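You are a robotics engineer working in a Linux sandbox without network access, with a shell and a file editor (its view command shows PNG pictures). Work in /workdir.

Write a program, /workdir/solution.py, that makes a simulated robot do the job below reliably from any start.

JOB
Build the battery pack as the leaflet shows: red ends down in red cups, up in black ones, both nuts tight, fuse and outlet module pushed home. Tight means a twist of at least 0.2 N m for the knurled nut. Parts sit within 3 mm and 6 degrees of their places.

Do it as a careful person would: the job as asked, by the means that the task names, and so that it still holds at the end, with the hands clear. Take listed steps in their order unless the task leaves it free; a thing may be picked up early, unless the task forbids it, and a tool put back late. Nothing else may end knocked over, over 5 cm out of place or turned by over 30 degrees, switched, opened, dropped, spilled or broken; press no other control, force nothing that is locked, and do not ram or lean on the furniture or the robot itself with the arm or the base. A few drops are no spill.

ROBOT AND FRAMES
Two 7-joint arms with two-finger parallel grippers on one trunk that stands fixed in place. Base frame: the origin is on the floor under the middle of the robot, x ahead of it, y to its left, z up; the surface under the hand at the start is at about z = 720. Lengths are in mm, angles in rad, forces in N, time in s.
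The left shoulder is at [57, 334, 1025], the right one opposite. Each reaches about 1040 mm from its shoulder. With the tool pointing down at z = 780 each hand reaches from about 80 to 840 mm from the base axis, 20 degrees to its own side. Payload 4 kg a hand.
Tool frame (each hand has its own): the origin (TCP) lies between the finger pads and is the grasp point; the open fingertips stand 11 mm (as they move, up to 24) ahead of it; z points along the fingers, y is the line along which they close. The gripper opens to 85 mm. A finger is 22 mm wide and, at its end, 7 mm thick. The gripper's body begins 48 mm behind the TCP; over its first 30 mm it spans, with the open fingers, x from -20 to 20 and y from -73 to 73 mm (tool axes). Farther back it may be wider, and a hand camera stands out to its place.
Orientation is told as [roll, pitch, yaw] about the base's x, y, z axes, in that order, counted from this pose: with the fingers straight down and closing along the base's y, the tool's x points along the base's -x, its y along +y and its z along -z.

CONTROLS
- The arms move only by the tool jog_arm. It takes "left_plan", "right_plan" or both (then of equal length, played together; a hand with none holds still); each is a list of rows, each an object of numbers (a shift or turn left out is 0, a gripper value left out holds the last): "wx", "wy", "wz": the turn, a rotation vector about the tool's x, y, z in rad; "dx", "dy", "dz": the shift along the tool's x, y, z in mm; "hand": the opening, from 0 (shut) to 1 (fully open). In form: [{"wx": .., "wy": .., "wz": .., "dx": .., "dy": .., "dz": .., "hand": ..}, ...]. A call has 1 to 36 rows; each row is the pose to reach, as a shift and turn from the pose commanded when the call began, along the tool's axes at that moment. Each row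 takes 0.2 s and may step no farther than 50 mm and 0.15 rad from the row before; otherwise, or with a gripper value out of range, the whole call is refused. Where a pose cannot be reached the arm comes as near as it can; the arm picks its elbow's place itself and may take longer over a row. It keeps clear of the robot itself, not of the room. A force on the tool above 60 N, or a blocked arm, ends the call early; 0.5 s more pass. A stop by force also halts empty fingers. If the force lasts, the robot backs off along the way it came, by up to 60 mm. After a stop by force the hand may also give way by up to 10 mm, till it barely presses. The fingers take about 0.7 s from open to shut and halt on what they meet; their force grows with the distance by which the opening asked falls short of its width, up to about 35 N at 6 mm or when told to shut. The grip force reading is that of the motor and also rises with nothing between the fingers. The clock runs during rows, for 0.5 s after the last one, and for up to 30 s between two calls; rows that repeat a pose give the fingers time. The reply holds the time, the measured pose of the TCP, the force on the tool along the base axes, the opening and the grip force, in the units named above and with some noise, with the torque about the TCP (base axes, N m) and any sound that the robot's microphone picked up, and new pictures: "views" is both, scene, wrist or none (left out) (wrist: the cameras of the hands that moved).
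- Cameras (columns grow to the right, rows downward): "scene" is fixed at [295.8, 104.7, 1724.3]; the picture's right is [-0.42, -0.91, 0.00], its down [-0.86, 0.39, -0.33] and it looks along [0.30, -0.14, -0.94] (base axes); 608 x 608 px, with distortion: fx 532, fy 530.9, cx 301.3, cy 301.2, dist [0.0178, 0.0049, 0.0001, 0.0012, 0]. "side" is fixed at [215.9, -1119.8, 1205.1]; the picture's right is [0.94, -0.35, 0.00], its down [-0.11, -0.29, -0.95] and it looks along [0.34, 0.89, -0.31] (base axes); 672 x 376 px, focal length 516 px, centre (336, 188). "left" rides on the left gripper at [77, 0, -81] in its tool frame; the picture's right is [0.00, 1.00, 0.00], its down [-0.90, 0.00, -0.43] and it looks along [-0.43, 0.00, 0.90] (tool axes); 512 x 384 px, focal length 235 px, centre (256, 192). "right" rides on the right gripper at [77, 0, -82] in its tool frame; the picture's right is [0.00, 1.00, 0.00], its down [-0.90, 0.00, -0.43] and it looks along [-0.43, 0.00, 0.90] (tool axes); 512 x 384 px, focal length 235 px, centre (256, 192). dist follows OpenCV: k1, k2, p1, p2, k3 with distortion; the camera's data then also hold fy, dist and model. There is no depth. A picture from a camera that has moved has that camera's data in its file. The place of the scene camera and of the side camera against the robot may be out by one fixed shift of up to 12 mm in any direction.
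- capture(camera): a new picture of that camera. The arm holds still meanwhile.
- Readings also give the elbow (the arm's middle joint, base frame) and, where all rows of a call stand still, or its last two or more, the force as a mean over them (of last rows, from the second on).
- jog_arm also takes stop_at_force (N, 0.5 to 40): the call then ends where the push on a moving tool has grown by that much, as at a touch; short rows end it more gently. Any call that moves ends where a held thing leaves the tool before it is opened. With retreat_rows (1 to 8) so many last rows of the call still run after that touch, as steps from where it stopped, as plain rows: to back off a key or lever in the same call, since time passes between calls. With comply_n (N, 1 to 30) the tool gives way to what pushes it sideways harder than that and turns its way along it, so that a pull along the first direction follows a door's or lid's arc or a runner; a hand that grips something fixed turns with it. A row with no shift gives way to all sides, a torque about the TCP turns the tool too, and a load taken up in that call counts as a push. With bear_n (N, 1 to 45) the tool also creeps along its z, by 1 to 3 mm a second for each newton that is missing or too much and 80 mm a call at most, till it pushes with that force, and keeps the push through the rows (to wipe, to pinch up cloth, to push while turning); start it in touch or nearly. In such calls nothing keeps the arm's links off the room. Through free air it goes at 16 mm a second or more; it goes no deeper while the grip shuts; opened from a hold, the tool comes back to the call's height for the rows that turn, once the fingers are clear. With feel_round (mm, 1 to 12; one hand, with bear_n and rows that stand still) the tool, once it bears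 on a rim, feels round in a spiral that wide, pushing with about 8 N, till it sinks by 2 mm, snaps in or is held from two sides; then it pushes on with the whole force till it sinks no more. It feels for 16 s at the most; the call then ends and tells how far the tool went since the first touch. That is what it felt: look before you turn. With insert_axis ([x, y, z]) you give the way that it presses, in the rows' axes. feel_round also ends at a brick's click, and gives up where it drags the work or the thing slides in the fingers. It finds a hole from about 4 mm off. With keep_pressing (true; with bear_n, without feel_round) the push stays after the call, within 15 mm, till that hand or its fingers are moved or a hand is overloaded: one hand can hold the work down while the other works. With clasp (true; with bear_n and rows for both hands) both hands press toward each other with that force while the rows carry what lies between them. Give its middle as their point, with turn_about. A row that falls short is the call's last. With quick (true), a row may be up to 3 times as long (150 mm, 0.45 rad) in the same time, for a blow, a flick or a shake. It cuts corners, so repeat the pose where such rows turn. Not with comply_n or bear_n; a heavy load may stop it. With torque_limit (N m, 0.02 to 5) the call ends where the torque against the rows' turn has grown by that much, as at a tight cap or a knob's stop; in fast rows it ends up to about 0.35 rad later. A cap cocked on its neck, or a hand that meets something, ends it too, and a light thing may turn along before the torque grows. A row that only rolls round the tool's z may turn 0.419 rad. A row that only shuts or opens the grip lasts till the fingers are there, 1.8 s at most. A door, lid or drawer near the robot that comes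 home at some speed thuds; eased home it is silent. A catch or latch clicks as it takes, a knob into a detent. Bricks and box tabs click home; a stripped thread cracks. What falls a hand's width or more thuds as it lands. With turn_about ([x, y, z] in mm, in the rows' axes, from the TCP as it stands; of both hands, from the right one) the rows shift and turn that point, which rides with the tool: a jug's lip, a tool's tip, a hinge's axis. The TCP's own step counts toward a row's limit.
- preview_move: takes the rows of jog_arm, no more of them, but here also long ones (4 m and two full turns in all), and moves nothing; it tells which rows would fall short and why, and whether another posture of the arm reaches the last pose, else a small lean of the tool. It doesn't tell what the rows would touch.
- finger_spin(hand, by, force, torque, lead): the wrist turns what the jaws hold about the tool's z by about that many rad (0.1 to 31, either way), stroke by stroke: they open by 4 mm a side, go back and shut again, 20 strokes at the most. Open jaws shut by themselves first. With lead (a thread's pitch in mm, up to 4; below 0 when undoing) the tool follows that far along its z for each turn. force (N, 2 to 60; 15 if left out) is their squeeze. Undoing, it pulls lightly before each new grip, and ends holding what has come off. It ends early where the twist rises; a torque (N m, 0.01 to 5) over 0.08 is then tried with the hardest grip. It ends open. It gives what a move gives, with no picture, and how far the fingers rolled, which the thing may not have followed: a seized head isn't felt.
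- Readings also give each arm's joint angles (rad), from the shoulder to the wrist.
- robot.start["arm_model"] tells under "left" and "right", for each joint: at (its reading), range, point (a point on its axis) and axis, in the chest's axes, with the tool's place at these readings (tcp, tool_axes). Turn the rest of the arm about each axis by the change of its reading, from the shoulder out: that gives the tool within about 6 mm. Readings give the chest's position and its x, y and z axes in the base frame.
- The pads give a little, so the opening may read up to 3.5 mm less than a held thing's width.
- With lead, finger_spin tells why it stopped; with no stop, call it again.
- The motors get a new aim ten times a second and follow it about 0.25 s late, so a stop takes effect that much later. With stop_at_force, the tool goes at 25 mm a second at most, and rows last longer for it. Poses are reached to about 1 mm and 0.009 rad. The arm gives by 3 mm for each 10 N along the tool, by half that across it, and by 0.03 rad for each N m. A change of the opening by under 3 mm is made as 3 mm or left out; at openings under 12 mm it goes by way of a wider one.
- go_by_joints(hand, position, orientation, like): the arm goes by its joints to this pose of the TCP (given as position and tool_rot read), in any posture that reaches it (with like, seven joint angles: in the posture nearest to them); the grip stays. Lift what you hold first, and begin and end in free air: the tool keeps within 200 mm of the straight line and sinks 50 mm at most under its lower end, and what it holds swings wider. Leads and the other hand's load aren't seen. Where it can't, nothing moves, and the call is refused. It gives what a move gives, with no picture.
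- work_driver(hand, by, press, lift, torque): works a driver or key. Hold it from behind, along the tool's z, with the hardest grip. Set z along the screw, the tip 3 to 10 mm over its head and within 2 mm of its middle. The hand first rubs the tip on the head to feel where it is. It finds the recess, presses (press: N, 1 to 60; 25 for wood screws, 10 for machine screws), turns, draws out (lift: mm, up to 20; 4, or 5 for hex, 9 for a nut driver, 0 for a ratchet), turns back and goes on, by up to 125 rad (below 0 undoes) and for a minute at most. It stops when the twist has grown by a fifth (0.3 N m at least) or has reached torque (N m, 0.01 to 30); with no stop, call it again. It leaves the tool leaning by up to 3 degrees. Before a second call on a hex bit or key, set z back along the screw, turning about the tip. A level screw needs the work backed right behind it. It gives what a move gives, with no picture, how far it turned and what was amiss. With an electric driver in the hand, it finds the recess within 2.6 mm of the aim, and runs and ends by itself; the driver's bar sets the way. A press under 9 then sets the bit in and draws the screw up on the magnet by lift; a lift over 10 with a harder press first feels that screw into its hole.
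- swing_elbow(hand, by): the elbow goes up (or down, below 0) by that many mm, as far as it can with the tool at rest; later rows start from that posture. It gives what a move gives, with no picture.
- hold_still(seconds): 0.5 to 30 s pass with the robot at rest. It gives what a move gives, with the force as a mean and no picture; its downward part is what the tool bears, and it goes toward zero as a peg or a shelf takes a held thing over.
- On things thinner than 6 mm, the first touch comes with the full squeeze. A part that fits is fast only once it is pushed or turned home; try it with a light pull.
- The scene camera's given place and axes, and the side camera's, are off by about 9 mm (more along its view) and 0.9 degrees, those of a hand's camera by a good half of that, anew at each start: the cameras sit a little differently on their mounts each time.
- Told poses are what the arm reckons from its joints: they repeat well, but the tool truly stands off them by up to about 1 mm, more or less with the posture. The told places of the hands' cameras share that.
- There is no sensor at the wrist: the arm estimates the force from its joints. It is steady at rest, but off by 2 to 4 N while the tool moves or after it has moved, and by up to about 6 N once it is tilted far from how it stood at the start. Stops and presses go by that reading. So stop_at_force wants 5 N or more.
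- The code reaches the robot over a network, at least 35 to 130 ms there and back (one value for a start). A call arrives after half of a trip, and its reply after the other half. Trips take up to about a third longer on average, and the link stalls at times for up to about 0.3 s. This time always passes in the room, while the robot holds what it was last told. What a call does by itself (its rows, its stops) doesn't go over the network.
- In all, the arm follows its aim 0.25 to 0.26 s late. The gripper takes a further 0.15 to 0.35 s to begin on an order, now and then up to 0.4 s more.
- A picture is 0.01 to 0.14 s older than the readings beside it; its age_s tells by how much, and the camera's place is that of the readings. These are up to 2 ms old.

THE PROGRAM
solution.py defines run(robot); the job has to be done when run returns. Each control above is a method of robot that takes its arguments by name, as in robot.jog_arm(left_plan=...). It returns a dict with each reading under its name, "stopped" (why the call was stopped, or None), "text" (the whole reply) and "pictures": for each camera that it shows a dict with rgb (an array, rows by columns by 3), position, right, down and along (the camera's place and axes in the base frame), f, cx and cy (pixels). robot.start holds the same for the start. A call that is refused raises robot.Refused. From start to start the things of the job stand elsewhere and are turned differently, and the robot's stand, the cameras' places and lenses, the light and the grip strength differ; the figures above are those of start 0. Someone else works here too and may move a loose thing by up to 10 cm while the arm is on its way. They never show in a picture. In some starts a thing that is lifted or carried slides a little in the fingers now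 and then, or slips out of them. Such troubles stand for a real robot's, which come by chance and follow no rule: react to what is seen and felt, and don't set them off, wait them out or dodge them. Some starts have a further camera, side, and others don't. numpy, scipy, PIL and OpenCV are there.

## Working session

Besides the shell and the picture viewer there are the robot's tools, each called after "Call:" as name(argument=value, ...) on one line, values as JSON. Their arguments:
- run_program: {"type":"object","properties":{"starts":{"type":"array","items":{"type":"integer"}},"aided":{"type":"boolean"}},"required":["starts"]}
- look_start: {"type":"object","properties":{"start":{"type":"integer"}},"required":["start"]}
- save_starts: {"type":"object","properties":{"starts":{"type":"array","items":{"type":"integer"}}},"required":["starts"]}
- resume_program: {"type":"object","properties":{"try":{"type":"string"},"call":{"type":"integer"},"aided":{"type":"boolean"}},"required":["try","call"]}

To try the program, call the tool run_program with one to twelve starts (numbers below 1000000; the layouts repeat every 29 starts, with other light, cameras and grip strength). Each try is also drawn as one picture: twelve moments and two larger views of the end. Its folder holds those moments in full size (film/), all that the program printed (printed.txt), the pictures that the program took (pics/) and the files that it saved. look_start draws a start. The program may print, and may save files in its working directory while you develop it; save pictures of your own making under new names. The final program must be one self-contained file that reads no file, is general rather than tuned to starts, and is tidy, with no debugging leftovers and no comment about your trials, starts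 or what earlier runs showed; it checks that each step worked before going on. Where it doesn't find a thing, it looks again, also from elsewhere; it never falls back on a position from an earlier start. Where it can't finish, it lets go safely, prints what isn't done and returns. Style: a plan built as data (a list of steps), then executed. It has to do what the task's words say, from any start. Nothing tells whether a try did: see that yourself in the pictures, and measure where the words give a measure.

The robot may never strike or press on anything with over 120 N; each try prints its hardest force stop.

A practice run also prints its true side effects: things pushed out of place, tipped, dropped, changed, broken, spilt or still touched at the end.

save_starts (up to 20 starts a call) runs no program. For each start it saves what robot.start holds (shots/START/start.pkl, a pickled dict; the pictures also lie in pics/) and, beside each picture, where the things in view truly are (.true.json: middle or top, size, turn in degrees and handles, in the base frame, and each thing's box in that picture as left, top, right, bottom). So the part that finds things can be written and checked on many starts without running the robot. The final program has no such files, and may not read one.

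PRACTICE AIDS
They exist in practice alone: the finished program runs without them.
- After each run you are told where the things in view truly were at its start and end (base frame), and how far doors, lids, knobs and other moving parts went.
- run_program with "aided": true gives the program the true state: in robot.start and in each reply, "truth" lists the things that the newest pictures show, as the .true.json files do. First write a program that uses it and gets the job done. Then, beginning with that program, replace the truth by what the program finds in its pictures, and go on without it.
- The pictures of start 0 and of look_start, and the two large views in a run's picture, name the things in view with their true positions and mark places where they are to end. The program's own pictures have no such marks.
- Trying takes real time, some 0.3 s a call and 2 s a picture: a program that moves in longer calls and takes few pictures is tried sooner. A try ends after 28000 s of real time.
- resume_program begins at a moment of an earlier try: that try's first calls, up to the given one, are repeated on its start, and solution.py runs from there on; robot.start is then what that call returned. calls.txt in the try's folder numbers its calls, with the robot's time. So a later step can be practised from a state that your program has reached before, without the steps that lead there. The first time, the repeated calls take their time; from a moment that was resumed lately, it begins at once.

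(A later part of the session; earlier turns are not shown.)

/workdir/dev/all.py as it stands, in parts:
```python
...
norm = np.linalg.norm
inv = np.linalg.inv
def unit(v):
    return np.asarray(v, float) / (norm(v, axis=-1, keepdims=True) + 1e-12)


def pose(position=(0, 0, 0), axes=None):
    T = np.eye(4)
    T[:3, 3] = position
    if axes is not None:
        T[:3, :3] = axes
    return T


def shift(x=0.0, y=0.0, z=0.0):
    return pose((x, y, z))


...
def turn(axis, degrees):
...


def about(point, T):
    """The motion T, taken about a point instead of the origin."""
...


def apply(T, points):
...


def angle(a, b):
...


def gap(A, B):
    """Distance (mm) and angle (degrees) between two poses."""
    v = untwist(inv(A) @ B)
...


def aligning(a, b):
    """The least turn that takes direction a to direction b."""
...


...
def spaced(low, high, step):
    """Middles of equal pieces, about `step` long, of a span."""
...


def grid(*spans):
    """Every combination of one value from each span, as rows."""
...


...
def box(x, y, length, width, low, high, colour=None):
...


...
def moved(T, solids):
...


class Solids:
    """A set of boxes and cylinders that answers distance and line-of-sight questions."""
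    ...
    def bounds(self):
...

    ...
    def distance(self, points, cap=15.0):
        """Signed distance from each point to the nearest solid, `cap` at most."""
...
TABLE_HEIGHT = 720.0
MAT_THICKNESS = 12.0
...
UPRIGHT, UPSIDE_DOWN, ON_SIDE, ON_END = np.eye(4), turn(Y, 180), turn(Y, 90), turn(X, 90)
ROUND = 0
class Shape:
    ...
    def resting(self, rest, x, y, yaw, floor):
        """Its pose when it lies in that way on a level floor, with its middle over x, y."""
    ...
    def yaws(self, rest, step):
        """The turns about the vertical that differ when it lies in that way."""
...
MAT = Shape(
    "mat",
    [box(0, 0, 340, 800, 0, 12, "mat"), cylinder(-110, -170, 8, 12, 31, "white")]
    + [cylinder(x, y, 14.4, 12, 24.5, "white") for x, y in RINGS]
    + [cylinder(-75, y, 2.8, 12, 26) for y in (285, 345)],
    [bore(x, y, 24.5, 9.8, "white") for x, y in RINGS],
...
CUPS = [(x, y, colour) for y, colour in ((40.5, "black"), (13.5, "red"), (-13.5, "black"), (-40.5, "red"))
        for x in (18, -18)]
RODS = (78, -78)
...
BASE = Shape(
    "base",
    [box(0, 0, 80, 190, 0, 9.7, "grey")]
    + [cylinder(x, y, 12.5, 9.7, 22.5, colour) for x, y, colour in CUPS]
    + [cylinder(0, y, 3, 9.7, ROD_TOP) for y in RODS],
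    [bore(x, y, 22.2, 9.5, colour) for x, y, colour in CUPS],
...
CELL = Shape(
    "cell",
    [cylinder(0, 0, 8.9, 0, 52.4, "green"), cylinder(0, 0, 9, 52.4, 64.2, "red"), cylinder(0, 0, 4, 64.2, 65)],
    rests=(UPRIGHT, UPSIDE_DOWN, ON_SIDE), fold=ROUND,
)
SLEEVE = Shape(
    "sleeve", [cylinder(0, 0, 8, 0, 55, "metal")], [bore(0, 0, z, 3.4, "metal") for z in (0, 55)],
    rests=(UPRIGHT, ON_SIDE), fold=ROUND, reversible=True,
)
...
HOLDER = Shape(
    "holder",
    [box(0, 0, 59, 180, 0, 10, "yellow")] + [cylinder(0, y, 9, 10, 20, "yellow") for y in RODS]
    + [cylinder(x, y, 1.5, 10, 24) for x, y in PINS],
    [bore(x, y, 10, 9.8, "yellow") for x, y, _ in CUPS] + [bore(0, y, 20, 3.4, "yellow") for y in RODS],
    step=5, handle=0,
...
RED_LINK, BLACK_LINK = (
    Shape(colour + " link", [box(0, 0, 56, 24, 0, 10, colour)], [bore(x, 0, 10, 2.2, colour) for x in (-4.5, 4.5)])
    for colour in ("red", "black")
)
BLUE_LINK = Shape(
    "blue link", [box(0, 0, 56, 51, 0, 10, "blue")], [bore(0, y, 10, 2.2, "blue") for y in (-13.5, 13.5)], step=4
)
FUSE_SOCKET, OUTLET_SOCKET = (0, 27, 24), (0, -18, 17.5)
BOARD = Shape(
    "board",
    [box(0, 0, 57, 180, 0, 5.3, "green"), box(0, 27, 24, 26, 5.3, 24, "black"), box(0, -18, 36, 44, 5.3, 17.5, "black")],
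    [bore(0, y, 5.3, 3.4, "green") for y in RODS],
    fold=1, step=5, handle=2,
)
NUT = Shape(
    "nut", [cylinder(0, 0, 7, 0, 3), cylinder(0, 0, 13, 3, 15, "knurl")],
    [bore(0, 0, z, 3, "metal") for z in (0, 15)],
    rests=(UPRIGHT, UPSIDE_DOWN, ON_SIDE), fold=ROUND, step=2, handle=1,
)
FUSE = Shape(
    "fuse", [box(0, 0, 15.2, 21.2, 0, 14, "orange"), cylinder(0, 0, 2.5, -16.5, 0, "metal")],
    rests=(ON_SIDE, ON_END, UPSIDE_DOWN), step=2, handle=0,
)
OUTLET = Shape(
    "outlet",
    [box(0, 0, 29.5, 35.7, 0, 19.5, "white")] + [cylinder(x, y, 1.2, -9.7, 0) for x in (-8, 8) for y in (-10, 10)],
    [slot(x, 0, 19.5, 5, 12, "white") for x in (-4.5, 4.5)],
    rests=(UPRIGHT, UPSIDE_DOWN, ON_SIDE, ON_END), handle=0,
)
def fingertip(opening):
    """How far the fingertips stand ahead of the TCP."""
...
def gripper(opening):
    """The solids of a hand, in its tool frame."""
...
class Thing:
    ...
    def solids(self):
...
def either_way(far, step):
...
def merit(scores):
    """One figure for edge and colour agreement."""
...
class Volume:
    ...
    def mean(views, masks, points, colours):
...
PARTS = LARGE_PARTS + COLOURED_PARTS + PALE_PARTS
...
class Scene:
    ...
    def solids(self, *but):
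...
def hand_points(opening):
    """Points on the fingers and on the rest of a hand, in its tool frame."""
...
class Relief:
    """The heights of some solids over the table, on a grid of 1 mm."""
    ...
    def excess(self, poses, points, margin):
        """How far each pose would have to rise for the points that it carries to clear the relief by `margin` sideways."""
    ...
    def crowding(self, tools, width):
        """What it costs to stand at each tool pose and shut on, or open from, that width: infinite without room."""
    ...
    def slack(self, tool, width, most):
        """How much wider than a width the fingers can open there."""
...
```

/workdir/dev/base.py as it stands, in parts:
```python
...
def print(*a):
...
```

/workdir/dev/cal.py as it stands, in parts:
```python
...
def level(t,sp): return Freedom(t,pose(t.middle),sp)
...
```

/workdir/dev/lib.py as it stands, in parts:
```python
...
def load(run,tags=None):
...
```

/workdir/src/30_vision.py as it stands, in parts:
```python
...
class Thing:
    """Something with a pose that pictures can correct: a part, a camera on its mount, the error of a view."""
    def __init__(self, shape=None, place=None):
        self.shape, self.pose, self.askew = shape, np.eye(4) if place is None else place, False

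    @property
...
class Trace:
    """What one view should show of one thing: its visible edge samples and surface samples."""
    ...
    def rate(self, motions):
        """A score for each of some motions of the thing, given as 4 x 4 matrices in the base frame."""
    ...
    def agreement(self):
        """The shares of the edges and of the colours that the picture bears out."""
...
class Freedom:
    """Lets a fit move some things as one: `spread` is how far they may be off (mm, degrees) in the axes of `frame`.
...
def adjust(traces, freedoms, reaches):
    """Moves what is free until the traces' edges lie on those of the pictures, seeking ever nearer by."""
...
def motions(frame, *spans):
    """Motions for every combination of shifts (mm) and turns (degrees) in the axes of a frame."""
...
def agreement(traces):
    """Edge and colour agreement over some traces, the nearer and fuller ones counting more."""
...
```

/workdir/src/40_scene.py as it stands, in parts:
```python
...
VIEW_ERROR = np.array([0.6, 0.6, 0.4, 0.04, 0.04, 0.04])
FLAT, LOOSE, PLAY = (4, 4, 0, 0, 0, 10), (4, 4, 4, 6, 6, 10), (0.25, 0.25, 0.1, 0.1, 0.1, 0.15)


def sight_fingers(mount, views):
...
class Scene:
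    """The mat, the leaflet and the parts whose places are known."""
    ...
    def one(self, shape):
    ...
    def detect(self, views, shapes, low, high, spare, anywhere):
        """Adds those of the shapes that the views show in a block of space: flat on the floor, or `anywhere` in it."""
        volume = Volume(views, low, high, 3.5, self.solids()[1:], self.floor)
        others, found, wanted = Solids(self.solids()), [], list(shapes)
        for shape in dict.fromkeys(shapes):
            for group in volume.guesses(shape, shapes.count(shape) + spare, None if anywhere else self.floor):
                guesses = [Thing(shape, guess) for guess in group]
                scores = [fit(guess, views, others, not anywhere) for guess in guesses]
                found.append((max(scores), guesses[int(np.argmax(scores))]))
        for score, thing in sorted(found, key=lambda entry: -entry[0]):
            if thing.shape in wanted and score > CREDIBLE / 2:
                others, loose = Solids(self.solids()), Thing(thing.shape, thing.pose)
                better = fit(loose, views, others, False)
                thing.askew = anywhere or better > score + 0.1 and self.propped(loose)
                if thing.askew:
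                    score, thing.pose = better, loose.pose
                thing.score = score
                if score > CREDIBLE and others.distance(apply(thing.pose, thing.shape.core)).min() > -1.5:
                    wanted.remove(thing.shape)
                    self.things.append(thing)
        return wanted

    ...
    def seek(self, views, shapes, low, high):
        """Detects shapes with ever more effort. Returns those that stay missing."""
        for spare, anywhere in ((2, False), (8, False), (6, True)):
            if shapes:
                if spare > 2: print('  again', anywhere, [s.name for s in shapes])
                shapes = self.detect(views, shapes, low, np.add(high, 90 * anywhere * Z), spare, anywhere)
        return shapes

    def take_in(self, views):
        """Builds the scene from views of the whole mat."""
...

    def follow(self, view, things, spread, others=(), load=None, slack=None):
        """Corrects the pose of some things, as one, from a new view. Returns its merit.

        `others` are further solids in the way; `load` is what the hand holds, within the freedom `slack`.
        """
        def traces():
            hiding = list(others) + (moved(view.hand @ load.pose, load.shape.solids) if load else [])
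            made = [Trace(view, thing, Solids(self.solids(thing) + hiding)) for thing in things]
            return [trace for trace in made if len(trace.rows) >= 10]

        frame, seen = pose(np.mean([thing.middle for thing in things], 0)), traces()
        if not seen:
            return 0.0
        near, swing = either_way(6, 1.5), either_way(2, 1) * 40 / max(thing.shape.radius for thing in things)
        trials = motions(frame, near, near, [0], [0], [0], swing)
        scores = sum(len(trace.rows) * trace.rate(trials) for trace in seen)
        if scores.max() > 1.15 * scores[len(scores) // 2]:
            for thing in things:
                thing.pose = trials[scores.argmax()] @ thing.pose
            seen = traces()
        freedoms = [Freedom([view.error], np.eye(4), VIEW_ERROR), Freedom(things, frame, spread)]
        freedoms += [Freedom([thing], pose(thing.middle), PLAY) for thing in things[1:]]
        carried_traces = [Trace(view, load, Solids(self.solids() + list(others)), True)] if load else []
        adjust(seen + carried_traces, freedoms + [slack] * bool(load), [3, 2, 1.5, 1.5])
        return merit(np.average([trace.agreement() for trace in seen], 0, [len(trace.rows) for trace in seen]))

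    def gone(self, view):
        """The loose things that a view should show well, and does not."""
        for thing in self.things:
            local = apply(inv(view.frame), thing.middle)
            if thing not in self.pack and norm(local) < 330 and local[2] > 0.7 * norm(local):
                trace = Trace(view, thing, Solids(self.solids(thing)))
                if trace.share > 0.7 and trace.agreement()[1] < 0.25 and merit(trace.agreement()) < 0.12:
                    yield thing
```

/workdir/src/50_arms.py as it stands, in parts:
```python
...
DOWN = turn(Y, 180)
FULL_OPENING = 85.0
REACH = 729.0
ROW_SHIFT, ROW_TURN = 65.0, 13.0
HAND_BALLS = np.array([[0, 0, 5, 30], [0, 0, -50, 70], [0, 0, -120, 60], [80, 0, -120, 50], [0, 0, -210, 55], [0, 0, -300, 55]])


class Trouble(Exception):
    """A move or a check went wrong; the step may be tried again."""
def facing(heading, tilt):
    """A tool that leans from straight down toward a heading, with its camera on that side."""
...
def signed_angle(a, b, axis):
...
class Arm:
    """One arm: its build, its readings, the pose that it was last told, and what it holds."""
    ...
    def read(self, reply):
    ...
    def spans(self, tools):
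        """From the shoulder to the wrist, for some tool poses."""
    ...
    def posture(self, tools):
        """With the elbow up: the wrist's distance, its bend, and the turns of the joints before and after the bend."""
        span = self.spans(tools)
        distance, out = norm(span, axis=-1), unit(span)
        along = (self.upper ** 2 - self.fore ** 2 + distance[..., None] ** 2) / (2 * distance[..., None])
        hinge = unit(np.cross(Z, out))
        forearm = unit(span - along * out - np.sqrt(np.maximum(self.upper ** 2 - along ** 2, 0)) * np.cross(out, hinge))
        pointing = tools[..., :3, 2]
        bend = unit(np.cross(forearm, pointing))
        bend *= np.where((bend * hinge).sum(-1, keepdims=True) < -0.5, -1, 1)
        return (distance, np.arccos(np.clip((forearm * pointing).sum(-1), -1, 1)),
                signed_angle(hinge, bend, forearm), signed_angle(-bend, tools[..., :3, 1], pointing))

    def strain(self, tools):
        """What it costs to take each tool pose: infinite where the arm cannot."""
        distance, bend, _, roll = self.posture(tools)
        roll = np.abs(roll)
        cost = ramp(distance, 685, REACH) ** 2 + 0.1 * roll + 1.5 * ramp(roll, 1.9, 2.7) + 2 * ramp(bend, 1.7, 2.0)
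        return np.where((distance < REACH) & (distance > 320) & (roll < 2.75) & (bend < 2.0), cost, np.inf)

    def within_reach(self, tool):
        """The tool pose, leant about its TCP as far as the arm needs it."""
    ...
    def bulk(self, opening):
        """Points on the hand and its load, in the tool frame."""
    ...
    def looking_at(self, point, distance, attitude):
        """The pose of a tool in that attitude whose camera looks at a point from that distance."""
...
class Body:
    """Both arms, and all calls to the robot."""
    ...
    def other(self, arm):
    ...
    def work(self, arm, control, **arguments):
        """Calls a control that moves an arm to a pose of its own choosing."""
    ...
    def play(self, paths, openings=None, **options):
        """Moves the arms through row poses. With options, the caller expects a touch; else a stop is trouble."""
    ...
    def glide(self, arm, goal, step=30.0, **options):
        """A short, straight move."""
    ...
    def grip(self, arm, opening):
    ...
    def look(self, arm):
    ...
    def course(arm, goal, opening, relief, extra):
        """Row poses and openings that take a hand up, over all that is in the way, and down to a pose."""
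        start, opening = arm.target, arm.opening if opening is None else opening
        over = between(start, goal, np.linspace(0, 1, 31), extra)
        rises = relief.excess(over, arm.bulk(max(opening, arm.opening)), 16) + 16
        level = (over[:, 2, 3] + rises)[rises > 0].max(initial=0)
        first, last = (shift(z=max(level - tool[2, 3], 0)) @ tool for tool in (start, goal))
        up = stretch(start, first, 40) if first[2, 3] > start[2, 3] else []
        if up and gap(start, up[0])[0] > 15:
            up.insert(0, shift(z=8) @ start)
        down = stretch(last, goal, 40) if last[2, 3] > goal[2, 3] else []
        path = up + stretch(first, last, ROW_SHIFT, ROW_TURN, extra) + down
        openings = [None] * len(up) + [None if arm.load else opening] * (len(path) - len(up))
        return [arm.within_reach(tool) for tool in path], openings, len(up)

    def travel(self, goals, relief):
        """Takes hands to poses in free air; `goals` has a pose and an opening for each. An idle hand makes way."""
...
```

```bash
cd /workdir; python - <<'E'
import re
p='src/50_arms.py'; s=open(p).read()
s=s.replace('''        return (distance, np.arccos(np.clip((forearm * pointing).sum(-1), -1, 1)),
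                signed_angle(hinge, bend, forearm), signed_angle(-bend, tools[..., :3, 1], pointing))
''','''        return (distance, signed_angle(forearm, pointing, bend),
                signed_angle(hinge, bend, forearm), signed_angle(-bend, tools[..., :3, 1], pointing))

    def joint_angles(self, tool):
        """The joint angles for a tool pose, with the elbow up."""
        (x, y, z), (distance, bend, before, after) = self.spans(tool), self.posture(tool)
        at_shoulder, at_wrist = (np.arccos(np.clip((a * a + distance ** 2 - b * b) / (2 * a * distance), -1, 1))
                                 for a, b in ((self.upper, self.fore), (self.fore, self.upper)))
        return np.array([-self.side * np.arctan2(y, x), np.arccos(z / distance) - at_shoulder, 0,
                         at_shoulder + at_wrist, self.side * before, bend, self.side * after]).tolist()
''')
s=s.replace('''        roll = np.abs(roll)
''','''        bend, roll = np.abs(bend), np.abs(roll)
''')
open(p,'w').write(s)
E
cat > src/60_routes.py <<'E'


# ---------------------------------------------------------------------------
# Routes: by which grasps, and through which hands, a part gets to its seat.
# ---------------------------------------------------------------------------

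LEANS = (0, 2, 4, 8, 12, 16, 22, 30, 38, 45)
MEETING_POINTS = grid((520, 590), (-100, 0, 100), (900, 950))
STANDOFF = 70.0

Move = namedtuple("Move", "cost kind arm tool width thing taking", defaults=(None,) * 6)
NO_MOVE = Move(np.inf)


@functools.cache
def grasps_of(shape):
    """The ways to hold a part: tool poses in its own frame, the widths that they shut on, and their costs."""
    low, high = shape.handle.bounds()
    is_round, found = shape.fold == ROUND, []
    pitches = {(side + sense * lean) % 360: lean for side in range(0, 360, 90) for lean in LEANS for sense in (1, -1)}
    for spin in (0,) if is_round else (0, 90):
        frame = pose((low + high) / 2) @ turn(Z, spin)
        length, width, height = np.abs((high - low) @ frame[:3, :3]).round(1)
        if width > 70:
            continue
        face = grid([0] if is_round else spaced(-length / 2, length / 2, 1), [0], spaced(-height / 2, height / 2, 0.5))
        slender, tip, hand = is_round and height > 40, fingertip(width), Solids(gripper(width + 1))
        anchors = np.array([-1, -0.55, 0, 0.55, 1]) * (height / 2 - 9) if slender else [0]
        full = min(height, 17) * 2 * (1 if is_round else min(length, 22))
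        for (pitch, lean), anchor in itertools.product(pitches.items(), anchors):
            if is_round and pitch > 180 or shape.reversible and anchor < 0:
                continue
            for depth in (2.5, 4.5, 6.5, 9.5) if slender else (-1, 0.5, 2, 3.5, 5, 8):
                tool = shift(z=anchor) @ turn(Y, pitch) @ DOWN @ shift(z=depth - tip)
                across, _, along = apply(inv(tool), face).T
                touching = (np.abs(across) < 10.5) & (along < tip - 0.5)
                if touching.sum() < 0.3 * full or along[touching].min() < tip - 30:
                    continue
                if hand.distance(apply(inv(frame @ tool), shape.hull), 1).min() > 0.3:
                    firm = min(touching.sum() / full, 1) * min(0.4 + (tip - along[touching].min()) / 10, 1)
                    cost = 3 * (1 - firm) + lean / 30 + abs(anchor * np.sin(np.radians(pitch))) / 50
                    found += [(frame @ tool @ turn(Z, roll), width, cost) for roll in (0, 180)]
    return tuple(np.array(column) for column in zip(*found))


def settled(shape, place):
    """The same pose, but for a lying round part spun so that its y axis is level."""
    if shape.fold != ROUND or abs(place[2, 2]) > 0.8:
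        return place
    return place @ turn(Z, np.degrees(np.arctan2(place[2, 1], place[2, 0])))


class Router:
    """Finds the next move toward one seat. Costs are kept as arrays over all grasps; a part in a hand adds its own."""

    def __init__(self, body, scene, shape, seat, entry):
        self.body, self.scene, self.shape, self.relief = body, scene, shape, Relief(scene.solids())
        self.grasps, self.widths, self.costs = grasps_of(shape)
        self.holder = next((arm for arm in body.arms if arm.load), None)
        if self.holder:
            self.grasps = np.concatenate([self.grasps, [inv(self.holder.load.pose)]])
            self.widths, self.costs = np.append(self.widths, self.holder.width), np.append(self.costs, np.inf)
        self.seat, self.entry, self.known = seat, entry, {}

    def holds(self, arm, place, relief, rise=25, wanted=True):
        """For each grasp: what it costs an arm to hold the part by it at a place and `rise` above, and its tool pose."""
        tools = (settled(self.shape, place) @ self.shape.twins)[None] @ self.grasps[:, None]
        costs = np.full(tools.shape[:2], np.inf)
        steep = (tools[..., 2, 2] < -0.55) & np.reshape(wanted, (-1, 1))
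        costs[steep] = np.maximum(arm.strain(tools[steep]), arm.strain(shift(z=rise) @ tools[steep]))
        for width in np.unique(self.widths):
            live = np.isfinite(costs) & (self.widths == width)[:, None]
            costs[live] += relief.crowding(tools[live], width) + 4 * np.abs(tools[live][:, 2, 1])
        best = np.arange(len(costs)), costs.argmin(1)
        return costs[best], tools[best]

    def remembered(self, arm, place, rise=25):
        key = arm, place.tobytes()
        if key not in self.known:
            self.known[key] = self.holds(arm, place, self.relief, rise)
        return self.known[key]

    def seating(self, arm, costs):
        """Straight to the seat. Like the other ways, it returns the grasp to use and the move to make with it."""
        more, tools = self.remembered(arm, self.seat, self.entry + 8)
        best = (costs + more).argmin()
        return best, Move(costs[best] + more[best], "seat", arm, tools[best])

    def passing(self, arm, costs):
        """Through the other hand."""
        offers = self.costs + self.remembered(self.body.other(arm), self.seat, self.entry + 8)[0]
        takes = np.argsort(offers)[:min(np.isfinite(offers).sum(), 200)]
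        axes = (self.shape.twins[:, None] @ self.grasps[takes])[..., :3, 2]
        opposed = (axes @ self.grasps[:, :3, 2].T).min(0, initial=1) < 0.15
        totals = np.where(opposed, offers[takes, None] + costs, np.inf).ravel()
        for pair in np.argsort(totals)[:min(np.isfinite(totals).sum(), 30)]:
            take, give = takes[pair // len(costs)], pair % len(costs)
            if (arm, give, take) not in self.known:
                self.known[arm, give, take] = self.meeting(arm, give, take)
            move = self.known[arm, give, take]
            if np.isfinite(move.cost):
                return give, move._replace(cost=totals[pair] + move.cost / 2 + 2)
        return 0, NO_MOVE

    def meeting(self, giver, give, take):
        """Where two hands had best meet, to pass the part from one grasp to another."""
        taker, giving, best = self.body.other(giver), self.grasps[give], NO_MOVE
        hand, points = Solids(gripper(self.widths[give] + 12)), np.vstack(hand_points(round(self.widths[take] + 16)))
        rolls = np.array([pose(point) @ turn(Y, roll) for point in MEETING_POINTS for roll in range(0, 360, 20)])
        for taking in self.shape.twins[::1 + len(self.shape.twins) // 12] @ self.grasps[take]:
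            if giving[:3, 2] @ taking[:3, 2] > 0.15 or hand.distance(apply(inv(giving) @ taking, points), 3).min() < 2.5:
                continue
            places = rolls @ aligning(giving[:3, 2] - taking[:3, 2], -giver.side * Y) @ pose(-self.shape.middle)
            costs = sum(np.maximum(arm.strain(places @ grasp), arm.strain(places @ grasp @ shift(z=-STANDOFF)))
                        for arm, grasp in ((giver, giving), (taker, taking))) + (places[:, 2, 3] - 850) / 500
            for i in np.argsort(costs)[:min((costs < best.cost).sum(), 12)]:
                tools = places[i] @ np.array([giving, taking, giving @ shift(z=-STANDOFF), taking @ shift(z=-STANDOFF)])
                if self.relief.excess(tools, points, 16).max() < -30:
                    best = Move(costs[i], "pass", giver, tools[0], self.widths[take], None, inv(giving) @ taking)
                    break
        return best

    @functools.cached_property
    def spots(self):
        """Free spots on the mat, those first that both hands reach easily."""
        points = apply(self.scene.mat.pose, grid(either_way(140, 20), either_way(360, 20), [MAT_THICKNESS + 5]))
        room = Solids(self.scene.solids()[1:]).distance(points, 150) - norm((self.shape.high - self.shape.low)[:2]) / 2
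        farthest = np.max([norm(points - arm.shoulder, axis=1) for arm in self.body.arms], 0)
        scores, spots = 3 * np.minimum(room, 55) - np.maximum(farthest, 690) - 1000 * (room < 12), []
        for _ in range(2):
            spots.append(points[scores.argmax()])
            scores[norm(points - spots[-1], axis=1) < 70] = -np.inf
        return spots

    def parking(self, arm, costs, rests=None, hopeful=False):
        """By way of a free spot, on which the part is stood or laid; if `hopeful`, even with no route from there."""
        best = 0, NO_MOVE
        rests = rests or [rest for rest in self.shape.rests[:1 + (self.shape.fold == ROUND)] if abs(rest[2, 2]) > 0.5]
        for (x, y, _), rest in itertools.product(self.spots, rests):
            for yaw in self.shape.yaws(rest, 45):
                place = self.shape.resting(rest, x, y, yaw, TABLE_HEIGHT + MAT_THICKNESS)
                more, tools = self.remembered(arm, place)
                grasp = (costs + more).argmin()
                cost = costs[grasp] + more[grasp] + 3
                if cost < best[1].cost:
                    cost += min(self.onward(place), 30 if hopeful else np.inf)
                    if cost < best[1].cost:
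                        best = grasp, Move(cost, "park", arm, tools[grasp])
        return best

    def laying(self, arm, costs):
        return self.parking(arm, costs, self.shape.rests, True)

    def onward(self, place):
        """The cost of going on from a parking place."""
        key = place.tobytes()
        if key not in self.known:
            starts = [(arm, self.costs + self.remembered(arm, place)[0]) for arm in self.body.arms]
            self.known[key] = self.cheapest(starts, (self.seating, self.passing))[2].cost
        return self.known[key]

    @staticmethod
    def cheapest(starts, ways):
        """The best start, grasp and move. A more roundabout way is tried only while the best one is dear."""
        best = 0, 0, NO_MOVE
        for rank, way in enumerate(ways):
            for i, (arm, costs) in enumerate(starts):
                if costs.min() + (0, 3.5, 5, 12)[rank] < best[2].cost:
                    best = min(best, (i, *way(arm, costs)), key=lambda option: option[2].cost)
        return best

    def next_move(self, things):
        """What to do next with the part in hand, or else with one of some loose things."""
        ways = self.seating, self.passing, self.parking, self.laying
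        if self.holder:
            return self.cheapest([(self.holder, np.where(np.isinf(self.costs), 0, np.inf))], ways)[2]
        picks = [(arm, thing, *self.holds(arm, thing.pose, Relief(self.scene.solids(thing))))
                 for thing in things for arm in self.body.arms]
        i, grasp, move = self.cheapest([(arm, self.costs + costs) for arm, _, costs, _ in picks], ways)
        if np.isinf(move.cost):
            return NO_MOVE
        arm, thing, _, tools = picks[i]
        return Move(move.cost, "fetch", arm, tools[grasp], self.widths[grasp], thing)
E
cat > dev/t14.py <<'E'
from lib import *
for sh in dict.fromkeys(PARTS[1:]):
    t=time.time(); g,w,c=grasps_of(sh); print(sh.name,len(g),np.unique(w),'%.1fs'%(time.time()-t),np.sort(c)[[0,len(c)//10,len(c)//2]])
st=pickle.load(open('/workdir/shots/0/start.pkl','rb'))
for n,p,hd,tl,q in(('left',(711,74,955),-25,25,[0.23,0.72,-0.25,1.22,0.2,0.79,-0.06]),('right',(555,-300,937),0,20,[0.08,0.34,0.,1.89,0.05,0.56,-0.11]),('left',(690,248,930),90,-12,[0.03,0.87,0.,0.9,-0.21,1.37,-1.55]),('right',(690,-348,930),-90,-12,[-0.13,0.89,0.,0.87,-0.21,1.42,-1.41])):
    a=Arm(n,st); print(np.array(a.joint_angles(pose(p)@facing(hd,tl))),q)
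E
cd dev; python t14.py
```

```text
Traceback (most recent call last):
  File "/workdir/dev/t14.py", line 3, in <module>
    t=time.time(); g,w,c=grasps_of(sh); print(sh.name,len(g),np.unique(w),'%.1fs'%(time.time()-t),np.sort(c)[[0,len(c)//10,len(c)//2]])
                         ~~~~~~~~~^^^^
  File "/workdir/dev/all.py", line 1417, in grasps_of
    if is_round and pitch > 180 or shape.reversible and anchor < 0:
                                   ^^^^^^^^^^^^^^^^
AttributeError: 'Shape' object has no attribute 'reversible'
```

```bash
cd /workdir; sed -i 's/ or shape.reversible and anchor < 0:/:/' src/60_routes.py; cd dev; python t14.py
```

```text
holder 528 [59.] 0.1s [0.14 0.47 1.51]
board 122 [36.] 0.5s [0.54 0.98 1.73]
cell 1110 [18.] 0.1s [0.   0.3  0.99]
red link 1556 [24. 56.] 0.2s [0.   0.39 1.42]
blue link 1452 [51. 56.] 0.2s [0.   0.14 1.19]
black link 1556 [24. 56.] 0.2s [0.   0.39 1.42]
fuse 1728 [15.2 21.2] 0.2s [0.03 0.7  1.64]
sleeve 1164 [16.] 0.1s [0.   0.27 0.92]
nut 410 [26.] 0.0s [0.   0.33 1.27]
outlet 1728 [29.5 35.7] 0.2s [0.   0.25 1.17]
[ 0.36  0.71  0.    1.21 -0.05  0.78  0.1 ] [0.23, 0.72, -0.25, 1.22, 0.2, 0.79, -0.06]
[ 0.08  0.34  0.    1.89  0.05  0.56 -0.11] [0.08, 0.34, 0.0, 1.89, 0.05, 0.56, -0.11]
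[ 0.03  0.87  0.    0.9  -0.21  1.37 -1.56] [0.03, 0.87, 0.0, 0.9, -0.21, 1.37, -1.55]
[-0.13  0.89  0.    0.87 -0.21  1.42 -1.41] [-0.13, 0.89, 0.0, 0.87, -0.21, 1.42, -1.41]
```

```bash
cd /workdir; python - <<'E'
p='src/40_scene.py'; s=open(p).read()
a=s.index('    def follow('); b=s.index('    def gone(')
s=s[:a]+'''    def follow(self, view, things, spread, hiding=()):
        """Corrects the pose of some things, as one, from a new view. Returns its merit."""
        def traces():
            made = [Trace(view, thing, Solids(self.solids(thing) + list(hiding))) for thing in things]
            return [trace for trace in made if len(trace.rows) >= 10]

        frame, seen = pose(np.mean([thing.middle for thing in things], 0)), traces()
        if not seen:
            return 0.0
        near, swing = either_way(6, 1.5), either_way(2, 1) * 40 / max(40, things[0].shape.radius)
        trials = motions(frame, near, near, [0], [0], [0], swing)
        scores = sum(len(trace.rows) * trace.rate(trials) for trace in seen)
        if scores.max() > 1.15 * scores[len(scores) // 2]:
            for thing in things:
                thing.pose = trials[scores.argmax()] @ thing.pose
            seen = traces()
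        freedoms = [Freedom([view.error], np.eye(4), VIEW_ERROR), Freedom(things, frame, spread)]
        freedoms += [Freedom([thing], pose(thing.middle), PLAY) for thing in things[1:]]
        adjust(seen, freedoms, [3, 2, 1.5, 1.5])
        return merit(np.average([trace.agreement() for trace in seen], 0, [len(trace.rows) for trace in seen]))

    def follow_load(self, view, load):
        """Corrects the pose of a held part in the tool frame, also where it has slid. Returns its merit."""
        frame, others = shift(z=fingertip(view.opening) - 8), Solids(self.solids())
        load.pose = load.gripped
        trace = Trace(view, load, others, True)
        trials = motions(frame, either_way(7, 1), [0], either_way(10, 1), [0], either_way(14, 2), [0])
        scores = trace.rate(view.hand @ trials @ inv(view.hand))
        slid = scores.max() > 1.15 * scores[len(scores) // 2]
        if slid:
            load.pose = trials[scores.argmax()] @ load.pose
            trace = Trace(view, load, others, True)
        adjust([trace], [Freedom([load], frame, SLID if slid else GRIPPED)], [2, 1.5, 1.5])
        if slid:
            load.gripped = load.pose
        return merit(trace.agreement())

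'''+s[b:]
s=s.replace('''(0.25, 0.25, 0.1, 0.1, 0.1, 0.15)
''','''(0.25, 0.25, 0.1, 0.1, 0.1, 0.15)
GRIPPED, SLID = (0.4, 0.5, 0.25, 0.3, 0.6, 0.4), (2, 0.5, 2, 0.3, 3, 0.4)
''')
s=s.replace('''                if spare > 2: print('  again', anywhere, [s.name for s in shapes])
''','').replace('''                thing.score = score
''','')
open(p,'w').write(s)
p='src/30_vision.py'; s=open(p).read()
s=s.replace('''        self.shape, self.pose, self.askew = shape, np.eye(4) if place is None else place, False
''','''        self.shape, self.pose = shape, np.eye(4) if place is None else place
        self.askew, self.gripped = False, None
''')
open(p,'w').write(s)
p='src/50_arms.py'; s=open(p).read()
s=s.replace('''        level = (over[:, 2, 3] + rises)[rises > 0].max(initial=0)
''','''        if norm(goal[:2, 3] - start[:2, 3]) > 25:
            rises = np.maximum(rises, CRUISE - (arm.bulk(opening) @ over[:, 2, :3].T).min(0) - over[:, 2, 3])
        level = (over[:, 2, 3] + rises)[rises > 0].max(initial=0)
''')
s=s.replace('''ROW_SHIFT, ROW_TURN = 65.0, 13.0
''','''ROW_SHIFT, ROW_TURN = 65.0, 13.0
CRUISE = TABLE_HEIGHT + MAT_THICKNESS + CELL.high[2] + 14
''')
open(p,'w').write(s)
E
sed -i 's/t.score/0/' dev/t8.py
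cat > src/70_work.py <<'E'


# ---------------------------------------------------------------------------
# The work: looking, fetching, passing, seating, and checking each of them.
# ---------------------------------------------------------------------------

# Stations of a hand camera: x and distance from the middle of the point that it looks at, heading and tilt.
STATIONS = ((620, 330, 180, 0), (660, 90, 155, -5), (740, 110, -25, 25), (760, 340, 0, 25), (570, 250, 0, 20), (690, 190, -90, 0))
STATION_ORDER = ((0, 1), (1, 0), (2, 3), (3, 2), (4, 5), (5, 4))
UNSEEN_TABLE = [box(680, 0, 420, 1400, TABLE_HEIGHT, 850), box(980, 0, 160, 1400, TABLE_HEIGHT, 1020)]
TOUCH = 7.0
SEEN = 0.25


class Builder:
    """Carries out the steps of the plan."""

    def __init__(self, robot):
        self.body, self.scene = Body(robot), Scene()
        self.fitted, self.stale = {}, True

    def relief(self, *but):
        return Relief(self.scene.solids(*but) or UNSEEN_TABLE)

    def seat(self, step):
        return self.scene.one(step.host).pose @ step.offset

    # -- Looking --

    def sweep(self):
        """Views of the whole mat from both hands."""
        middle, views = self.scene.mat.middle[1] if self.scene.mat else -50, []
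        for pair in STATION_ORDER:
            goals = {}
            for arm, station in zip(self.body.arms, pair):
                x, y, heading, tilt = STATIONS[station]
                point = np.array([x, middle + arm.side * y, TABLE_HEIGHT + MAT_THICKNESS])
                goals[arm] = arm.looking_at(point, 330, facing(arm.side * heading, tilt)), FULL_OPENING
            self.body.travel(goals, self.relief())
            views += [self.body.look(arm) for arm in self.body.arms]
        return views

    def take_stock(self):
        views = self.sweep()
        if self.scene.pack:
            self.scene.take_in_again(views)
        else:
            self.scene.take_in(views)
        self.stale = False

    def check_load(self, arm, view):
        """Makes sure that a part is still held, and finds how. Returns its solids."""
        if not arm.load:
            return []
        if self.scene.follow_load(view, arm.load) < SEEN:
            raise Trouble(f"the {arm.load.shape.name} is not seen in the fingers")
        return moved(view.hand @ arm.load.pose, arm.load.shape.solids)

    def glance(self, arm, things):
        """One picture, which sets right the poses of the hand, its load and some things."""
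        view = self.body.look(arm)
        hiding = self.check_load(arm, view)
        if things and self.scene.follow(view, things, LOOSE if things[0].askew else FLAT, hiding) < SEEN:
            raise Trouble(f"the {things[0].shape.name} is not where it was")
        arm.error = view.error.pose
        return view

    # -- Handling --

    def take_hold(self, arm, thing, place, width):
        """Shuts a hand on a part that is at a place."""
        self.body.grip(arm, 0)
        if not width - 5 < arm.opening < width + 2:
            self.body.grip(arm, width + 8)
            raise Trouble(f"the fingers did not shut on the {thing.shape.name}")
        held = inv(arm.tool) @ place
        pads, across = shift(z=fingertip(width) - 6), held[1, :3]
        square = unit(across * [1, 1, 0]) if thing.shape.fold == ROUND else np.round(across)
        held = about(pads[:3, 3], aligning(held[:3, :3] @ square, Y)) @ held
        thing.pose = thing.gripped = shift(y=-apply(held, thing.shape.handle.centres[0] * [0, 0, 1])[1]) @ held
        arm.load, arm.width = thing, width

    def let_go(self, arm, place):
        """Opens a hand as far as there is room, leaves its part at a place, and rises."""
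        thing, arm.load = arm.load, None
        self.body.grip(arm, arm.width + self.relief().slack(arm.tool, arm.width, 14))
        thing.pose, thing.askew = place, False
        self.scene.things.append(thing)
        self.body.play({arm: [arm.within_reach(shift(z=z) @ arm.target) for z in (6, 20, 42)]})
        return thing

    def lower(self, arm, goal, force=TOUCH, step=5.0):
        """Goes toward a pose until it touches. Returns by how much it stays above."""
        self.body.glide(arm, goal, step, stop_at_force=force)
        return arm.tool[2, 3] - goal[2, 3]

    def fetch(self, move, step):
        arm, thing, relief = move.arm, move.thing, self.relief(move.thing)
        grasp = inv(thing.pose) @ move.tool
        opening = min(move.width + relief.slack(move.tool, move.width, 20), FULL_OPENING)
        rise = self.relief().excess(move.tool[None], arm.bulk(opening), 12)[0] + 18
        self.body.travel({arm: (shift(z=rise) @ move.tool, opening)}, self.relief())
        view = self.glance(arm, [thing])
        if next(self.scene.gone(view), None):
            raise Trouble("something has been moved")
        tool = thing.pose @ grasp
        path = [arm.within_reach(shift(z=z) @ tool) for z in np.r_[np.arange(rise - 6, 6, -8), 3, 0]]
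        if self.body.play({arm: path}, stop_at_force=10)["stopped"] and arm.tool[2, 3] > tool[2, 3] + 2:
            raise Trouble(f"the fingers met something on the way to the {thing.shape.name}")
        self.take_hold(arm, thing, thing.pose, move.width)
        self.scene.things.remove(thing)

    def hand_over(self, move, step):
        giver, taker, planned = move.arm, self.body.other(move.arm), move.arm.load.pose
        opening = min(move.width + 16, FULL_OPENING)
        self.body.travel({giver: (move.tool, None), taker: (move.tool @ move.taking @ shift(z=-STANDOFF), opening)}, self.relief())
        self.glance(giver, [])
        if max(gap(planned, giver.load.pose)) > 3:
            return
        thing = giver.load
        place = giver.tool @ thing.pose
        goal = place @ inv(planned) @ move.taking
        self.body.glide(taker, goal @ shift(z=-24))
        if self.body.glide(taker, goal, 8, stop_at_force=10)["stopped"]:
            self.body.glide(taker, goal @ shift(z=-STANDOFF))
            raise Trouble("the hands did not meet well")
        self.take_hold(taker, thing, place, move.width)
        giver.load = None
        self.body.grip(giver, min(giver.width + 12, FULL_OPENING))
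        self.body.glide(giver, giver.target @ shift(z=-STANDOFF))
        self.glance(taker, [])

    def park(self, move, step):
        arm, planned = move.arm, move.arm.load.pose
        self.body.travel({arm: (shift(z=20) @ move.tool, None)}, self.relief())
        self.glance(arm, [])
        if max(gap(planned, arm.load.pose)) > 3:
            return
        tool = move.tool @ planned @ inv(arm.load.pose)
        self.body.glide(arm, shift(z=6) @ tool)
        if self.lower(arm, shift(z=-3) @ tool, step=2) > 7:
            raise Trouble("something is in the way on the mat")
        self.glance(arm, [self.let_go(arm, move.tool @ planned)])

    def deliver(self, move, step):
        arm, planned = move.arm, move.arm.load.pose
        twin = inv(self.seat(step)) @ move.tool @ planned

        def over(height):
            return shift(z=height) @ self.seat(step) @ twin @ inv(arm.load.pose)

        low = step.entry + 4
        high = max(self.relief().excess(move.tool[None], arm.bulk(arm.opening), 16)[0] + 14, low + 8)
        self.body.travel({arm: (over(high), None)}, self.relief())
        self.glance(arm, self.scene.pack)
        if max(gap(planned, arm.load.pose)) > 3:
            return
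        self.body.play({arm: [arm.within_reach(over(z)) for z in np.r_[np.arange(high - 2, low + 6, -20), low + 3, low]]})
        for _ in range(4):
            self.glance(arm, self.scene.pack)
            arm.aim = arm.told
            if self.miss(arm, over(0)) < 0.3:
                break
            self.body.play({arm: [over(low + z) for z in (3, 1.5, 0)]})
        step.action(self, arm, step, over)
        thing = self.let_go(arm, self.seat(step) @ twin)
        self.glance(arm, self.scene.pack)
        self.fitted[step.name] = thing
        self.scene.pack.append(thing)

    @staticmethod
    def miss(arm, tool):
        """How far, sideways, the underside of the load is from where it would be at a tool pose."""
        hull = apply(arm.load.pose, arm.load.shape.hull)
        now, then = apply(arm.tool, hull), apply(tool, hull)
        return norm(now - then, axis=1, ord=None).max() * 0 + norm((now - then)[then[:, 2] < then[:, 2].min() + 1, :2], axis=1).max()

    # -- Ways to bring a part home --

    def slide_home(self, arm, step, over):
        for _ in range(3):
            if self.lower(arm, over(-2), step=2 if step.entry < 20 else 5) < 4.5:
                return
            down = -arm.tool[2, :3]
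            self.body.play({arm: [arm.target]}, bear_n=8, feel_round=3, insert_axis=down.tolist())
        raise Trouble(f"the {step.shape.name} does not go down")

    def screw_home(self, arm, step, over):
        self.lower(arm, over(step.entry - 4), step=2)
        for _ in range(8):
            reply = self.body.work(arm, "finger_spin", by=31, force=20, torque=0.35, lead=1.0)
            if reply["stopped"]:
                break

    def press_home(self, arm, step, over):
        self.lower(arm, over(-2), step=2)
        self.body.play({arm: [arm.target] * 3}, bear_n=20, feel_round=2, insert_axis=(-arm.tool[2, :3]).tolist())

    # -- One step --

    def advance(self, step):
        """Makes the next move toward the end of a step."""
        if self.stale:
            self.take_stock()
        things = [thing for thing in self.scene.things if thing.shape is step.shape and thing not in self.scene.pack]
        move = Router(self.body, self.scene, step.shape, self.seat(step), step.entry).next_move(things)
        if move is NO_MOVE:
            raise Trouble(f"no way was found to fit the {step.shape.name}")
        {"fetch": self.fetch, "pass": self.hand_over, "park": self.park, "seat": self.deliver}[move.kind](move, step)

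    def recover(self):
        """After trouble: the hands rise, and what is not held is sought anew."""
        for arm in self.body.arms:
            if arm.load and arm.opening < arm.width - 5.5:
                arm.load = None
            self.body.play({arm: [arm.within_reach(shift(z=z) @ arm.target) for z in (8, 25, 50)]})
        self.stale = not any(arm.load for arm in self.body.arms)

    def carry_out(self, step):
        troubles = 0
        for _ in range(20):
            try:
                self.advance(step)
            except Trouble as trouble:
                print(f"{step.name}: {trouble}")
                troubles += 1
                if troubles > 2:
                    break
                self.recover()
            if step.name in self.fitted:
                return True
        return False
E
cat > src/90_plan.py <<'E'


# ---------------------------------------------------------------------------
# The plan, in the leaflet's order. A step has its part, the thing and the pose
# in which that has its seat, the way down from first touch to seat, and the action.
# ---------------------------------------------------------------------------

Step = namedtuple("Step", "name shape host offset entry action")

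PLAN = [
    *(Step(f"cell {i + 1}, red end up", CELL, BASE, shift(x, y, 9.7), 12.8, Builder.slide_home)
      for i, (x, y, colour) in enumerate(CUPS) if colour == "black"),
    *(Step(f"cell {i + 1}, red end down", CELL, BASE, shift(x, y, 74.7) @ UPSIDE_DOWN, 12.8, Builder.slide_home)
      for i, (x, y, colour) in enumerate(CUPS) if colour == "red"),
    *(Step(f"sleeve {i + 1}", SLEEVE, BASE, shift(0, y, 9.7), 104.3, Builder.slide_home) for i, y in enumerate(RODS)),
    Step("holder", HOLDER, BASE, shift(0, 0, 64.7), 49.3, Builder.slide_home),
    Step("red link", RED_LINK, HOLDER, shift(0, 40.5, 10), 14, Builder.slide_home),
    Step("black link", BLACK_LINK, HOLDER, shift(0, -40.5, 10), 14, Builder.slide_home),
    Step("blue link", BLUE_LINK, HOLDER, shift(0, 0, 10), 14, Builder.slide_home),
    Step("board", BOARD, BASE, shift(0, 0, 84.7), 29.3, Builder.slide_home),
    *(Step(f"nut {i + 1}", NUT, BASE, shift(0, y, 90), 24, Builder.screw_home) for i, y in enumerate(RODS)),
    Step("fuse", FUSE, BOARD, pose(FUSE_SOCKET), 16.5, Builder.press_home),
    Step("outlet module", OUTLET, BOARD, pose(OUTLET_SOCKET), 9.7, Builder.press_home),
]


def run(robot):
    builder = Builder(robot)
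    for index, step in enumerate(PLAN):
        if not builder.carry_out(step):
            print("Not done:", "; ".join(step.name for step in PLAN[index:]))
            break
E
cat > dev/mock.py <<'E'
from lib import *
SH={s.name:s for s in PARTS}
def scene_of(s):
    S=Scene(); V,M=load('006_start%d'%s); S.take_in(V); return S
import os
def cached(s):
    f='S%d.pkl'%s
    if not os.path.exists(f):
        S=scene_of(s); pickle.dump((S.mat.pose,S.fixtures,[(t.shape.name,t.pose,t.askew) for t in S.things]),open(f,'wb'))
    m,fx,th=pickle.load(open(f,'rb')); S=Scene(); S.mat=Thing(MAT,m); S.fixtures=fx
    for n,p,a in th: t=Thing(SH[n],p); t.askew=a; S.things.append(t)
    S.pack=[S.one(BASE)]; return S
class R: pass
def mock(s,S,verbose=False):
    r=R(); r.start=pickle.load(open(f'/workdir/shots/{s}/start.pkl','rb')); body=Body(r); out=[]; tt=0; n=0
    for step in PLAN:
        seq=''
        for k in range(8):
            seat=S.one(step.host).pose@step.offset
            t0=time.time(); mv=Router(body,S,step.shape,seat,step.entry).next_move([t for t in S.things if t.shape is step.shape and t not in S.pack]); dt=time.time()-t0; tt+=dt; n+=1
            if mv is NO_MOVE: seq+=' FAIL'; break
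            a=mv.arm; tilt=angle(mv.tool[:3,2],-Z)
            seq+=' %s%s'%(a.name[0].upper(),{'fetch':'f','pass':'>','park':'p','seat':'s'}[mv.kind])+('%.0f'%tilt if tilt>1 and mv.kind!='pass' else '')+('(%.1f)'%mv.cost if k==0 else '')+('[%.0fs]'%dt if dt>4 else '')
            if verbose: print(step.name,mv.kind,a.name,mv.tool[:3,3].round(),mv.tool[:3,2],mv.width,'%.2f %.1fs'%(mv.cost,dt))
            if mv.kind=='fetch': t=mv.thing; S.things.remove(t); t.pose=inv(mv.tool)@t.pose; a.load=t; a.width=mv.width
            elif mv.kind=='pass': b=body.other(a); t=a.load; a.load=None; t.pose=inv(mv.taking)@t.pose; b.load=t; b.width=mv.width
            else:
                t=a.load; a.load=None; t.pose=mv.tool@t.pose; S.things.append(t)
                if mv.kind=='seat': S.pack.append(t); break
        if 'FAIL' in seq or k==7:
            t=next((a.load for a in body.arms if a.load),None) or next(t for t in S.things if t.shape is step.shape and t not in S.pack)
            seq+=' at %s'%t.pose[:3].round(2).tolist()
            for a in body.arms: a.load=None
            t.pose=seat; S.pack.append(t)
            if t not in S.things: S.things.append(t)
        out.append(step.name[:6]+':'+seq)
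    print(s,'base y %.0f'%S.one(BASE).middle[1],'moves',n,'time %.0f'%tt,' | '.join(out),flush=True)
if __name__=='__main__':
    for s in eval(sys.argv[1]): mock(s,cached(s),len(sys.argv)>2)
E
cd dev; python mock.py "(0,)" v
```

```text
cell 1, red end up fetch right [570. 266. 785.] [ 0.26  0.27 -0.93] 18.0 0.83 1.8s
cell 1, red end up seat right [733.  -6. 794.] [ 0.19  0.32 -0.93] None 0.09 0.1s
cell 2, red end up fetch right [621. 118. 799.] [ 0.1   0.1  -0.99] 18.0 0.32 1.5s
cell 2, red end up seat right [699.  -1. 808.] [ 0.12  0.07 -0.99] None 0.01 0.1s
cell 5, red end up fetch right [498. 243. 803.] [ 0.07  0.12 -0.99] 18.0 0.44 1.2s
cell 5, red end up seat right [736. -54. 812.] [ 0.12  0.07 -0.99] None 0.09 0.1s
cell 6, red end up fetch left [635. 277. 802.] [ 0.21  0.   -0.98] 18.0 0.52 0.8s
cell 6, red end up seat left [699. -51. 812.] [ 0.18 -0.11 -0.98] None 0.01 0.1s
cell 3, red end down fetch left [817. 349. 799.] [ 0.21 -0.   -0.98] 18.0 3.48 0.5s
cell 3, red end down pass left [587. 134. 905.] [ 0.11 -0.97 -0.21] 18.0 2.90 0.1s
cell 3, red end down seat right [736. -30. 811.] [ 0.07  0.27 -0.96] None 0.19 0.0s
cell 4, red end down fetch left [566. 394. 747.] [ 0. -0. -1.] 18.0 4.31 0.4s
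cell 4, red end down pass left [583.  12. 911.] [ 0.4  -0.68 -0.61] 18.0 4.14 0.1s
cell 4, red end down seat right [701. -27. 812.] [ 0.03  0.06 -1.  ] None 1.90 0.1s
cell 7, red end down fetch left [802. 220. 799.] [ 0.2  -0.05 -0.98] 18.0 3.87 0.3s
cell 7, red end down pass left [519. 134. 903.] [ 0.06 -0.99 -0.16] 18.0 3.38 0.1s
cell 7, red end down seat right [737. -83. 806.] [ 0.04  0.13 -0.99] None 1.01 0.1s
cell 8, red end down fetch left [791.   8. 796.] [ 0.36  0.09 -0.93] 18.0 5.41 0.2s
cell 8, red end down pass left [589. -68. 901.] [ 0.08 -0.98 -0.17] 18.0 4.01 0.1s
cell 8, red end down seat right [701. -80. 812.] [-0. -0. -1.] None 1.94 0.1s
sleeve 1 fetch left [617. 220. 781.] [ 0.4  -0.68 -0.62] 16.0 1.60 1.2s
sleeve 1 seat left [713.  51. 790.] [ 0.39 -0.68 -0.62] None 0.12 0.1s
sleeve 2 fetch right [745. 230. 782.] [ 0.76  0.21 -0.62] 16.0 1.69 0.6s
sleeve 2 seat right [ 708. -129.  791.] [ 0.56  0.56 -0.62] None 0.09 0.2s
holder fetch right [549.  88. 755.] [-0.    0.27 -0.96] 59.0 1.00 0.3s
holder seat right [719. -43. 812.] [ 0.    0.27 -0.96] None 0.32 0.0s
red link fetch right [ 769. -201.  753.] [ 0.    0.03 -1.  ] 56.0 2.17 0.3s
red link seat right [719. -81. 827.] [-0.    0.03 -1.  ] None 0.56 0.0s
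black link fetch right [ 597. -221.  756.] [ 0.27 -0.04 -0.96] 56.0 2.64 0.3s
black link seat right [719.  -4. 830.] [ 0.    0.27 -0.96] None 0.53 0.0s
blue link fetch right [ 748. -326.  753.] [ 0.01 -0.03 -1.  ] 56.0 2.00 0.3s
blue link seat right [719. -40. 827.] [-0.    0.03 -1.  ] None 1.10 0.0s
board fetch right [ 669. -319.  769.] [-0.    0.07 -1.  ] 36.0 1.78 0.6s
board seat right [719. -59. 845.] [-0.    0.07 -1.  ] None 0.93 0.0s
nut 1 fetch left [ 560. -141.  760.] [ 0.1  -0.1  -0.99] 26.0 0.71 0.5s
nut 1 seat left [717.  40. 849.] [ 0.12 -0.07 -0.99] None 0.07 0.0s
nut 2 fetch right [548. -70. 760.] [ 0.06  0.03 -1.  ] 26.0 0.55 0.3s
nut 2 seat right [ 718. -118.  849.] [ 0.06  0.03 -1.  ] None 0.04 0.1s
fuse fetch right [ 801. -253.  759.] [ 0.14  0.01 -0.99] 21.2 34.12 2.5s
fuse park right [509. -83. 759.] [ 0.13  0.05 -0.99] None 33.02 2.5s
fuse fetch right [512. -82. 759.] [-0. -0. -1.] 21.2 33.65 3.1s
fuse park right [512. -82. 759.] [-0. -0. -1.] None 33.01 2.2s
fuse fetch right [512. -82. 759.] [-0. -0. -1.] 21.2 33.65 3.0s
fuse park right [512. -82. 759.] [-0. -0. -1.] None 33.01 2.1s
fuse fetch right [512. -82. 759.] [-0. -0. -1.] 21.2 33.65 2.9s
fuse park right [512. -82. 759.] [-0. -0. -1.] None 33.01 2.1s
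outlet module fetch right [ 557. -392.  767.] [ 0.06  0.04 -1.  ] 29.5 1.16 0.4s
outlet module seat right [719. -59. 859.] [-0.    0.07 -1.  ] None 0.88 0.0s
0 base y -40 moves 48 time 34 cell 1: Rf22(0.8) Rs22 | cell 2: Rf8(0.3) Rs8 | cell 5: Rf8(0.4) Rs8 | cell 6: Lf12(0.5) Ls12 | cell 3: Lf12(3.5) L> Rs16 | cell 4: Lf(4.3) L> Rs4 | cell 7: Lf12(3.9) L> Rs8 | cell 8: Lf22(5.4) L> Rs | sleeve: Lf52(1.6) Ls52 | sleeve: Rf52(1.7) Rs52 | holder: Rf16(1.0) Rs16 | red li: Rf2(2.2) Rs2 | black : Rf16(2.6) Rs16 | blue l: Rf2(2.0) Rs2 | board: Rf4(1.8) Rs4 | nut 1: Lf8(0.7) Ls8 | nut 2: Rf4(0.6) Rs4 | fuse: Rf8(34.1) Rp8 Rf Rp Rf Rp Rf Rp at [[-0.0, 0.38, -0.92, 518.18], [-0.0, -0.92, -0.38, -79.58], [-1.0, 0.0, 0.0, 739.6]] | outlet: Rf4(1.2) Rs4
```

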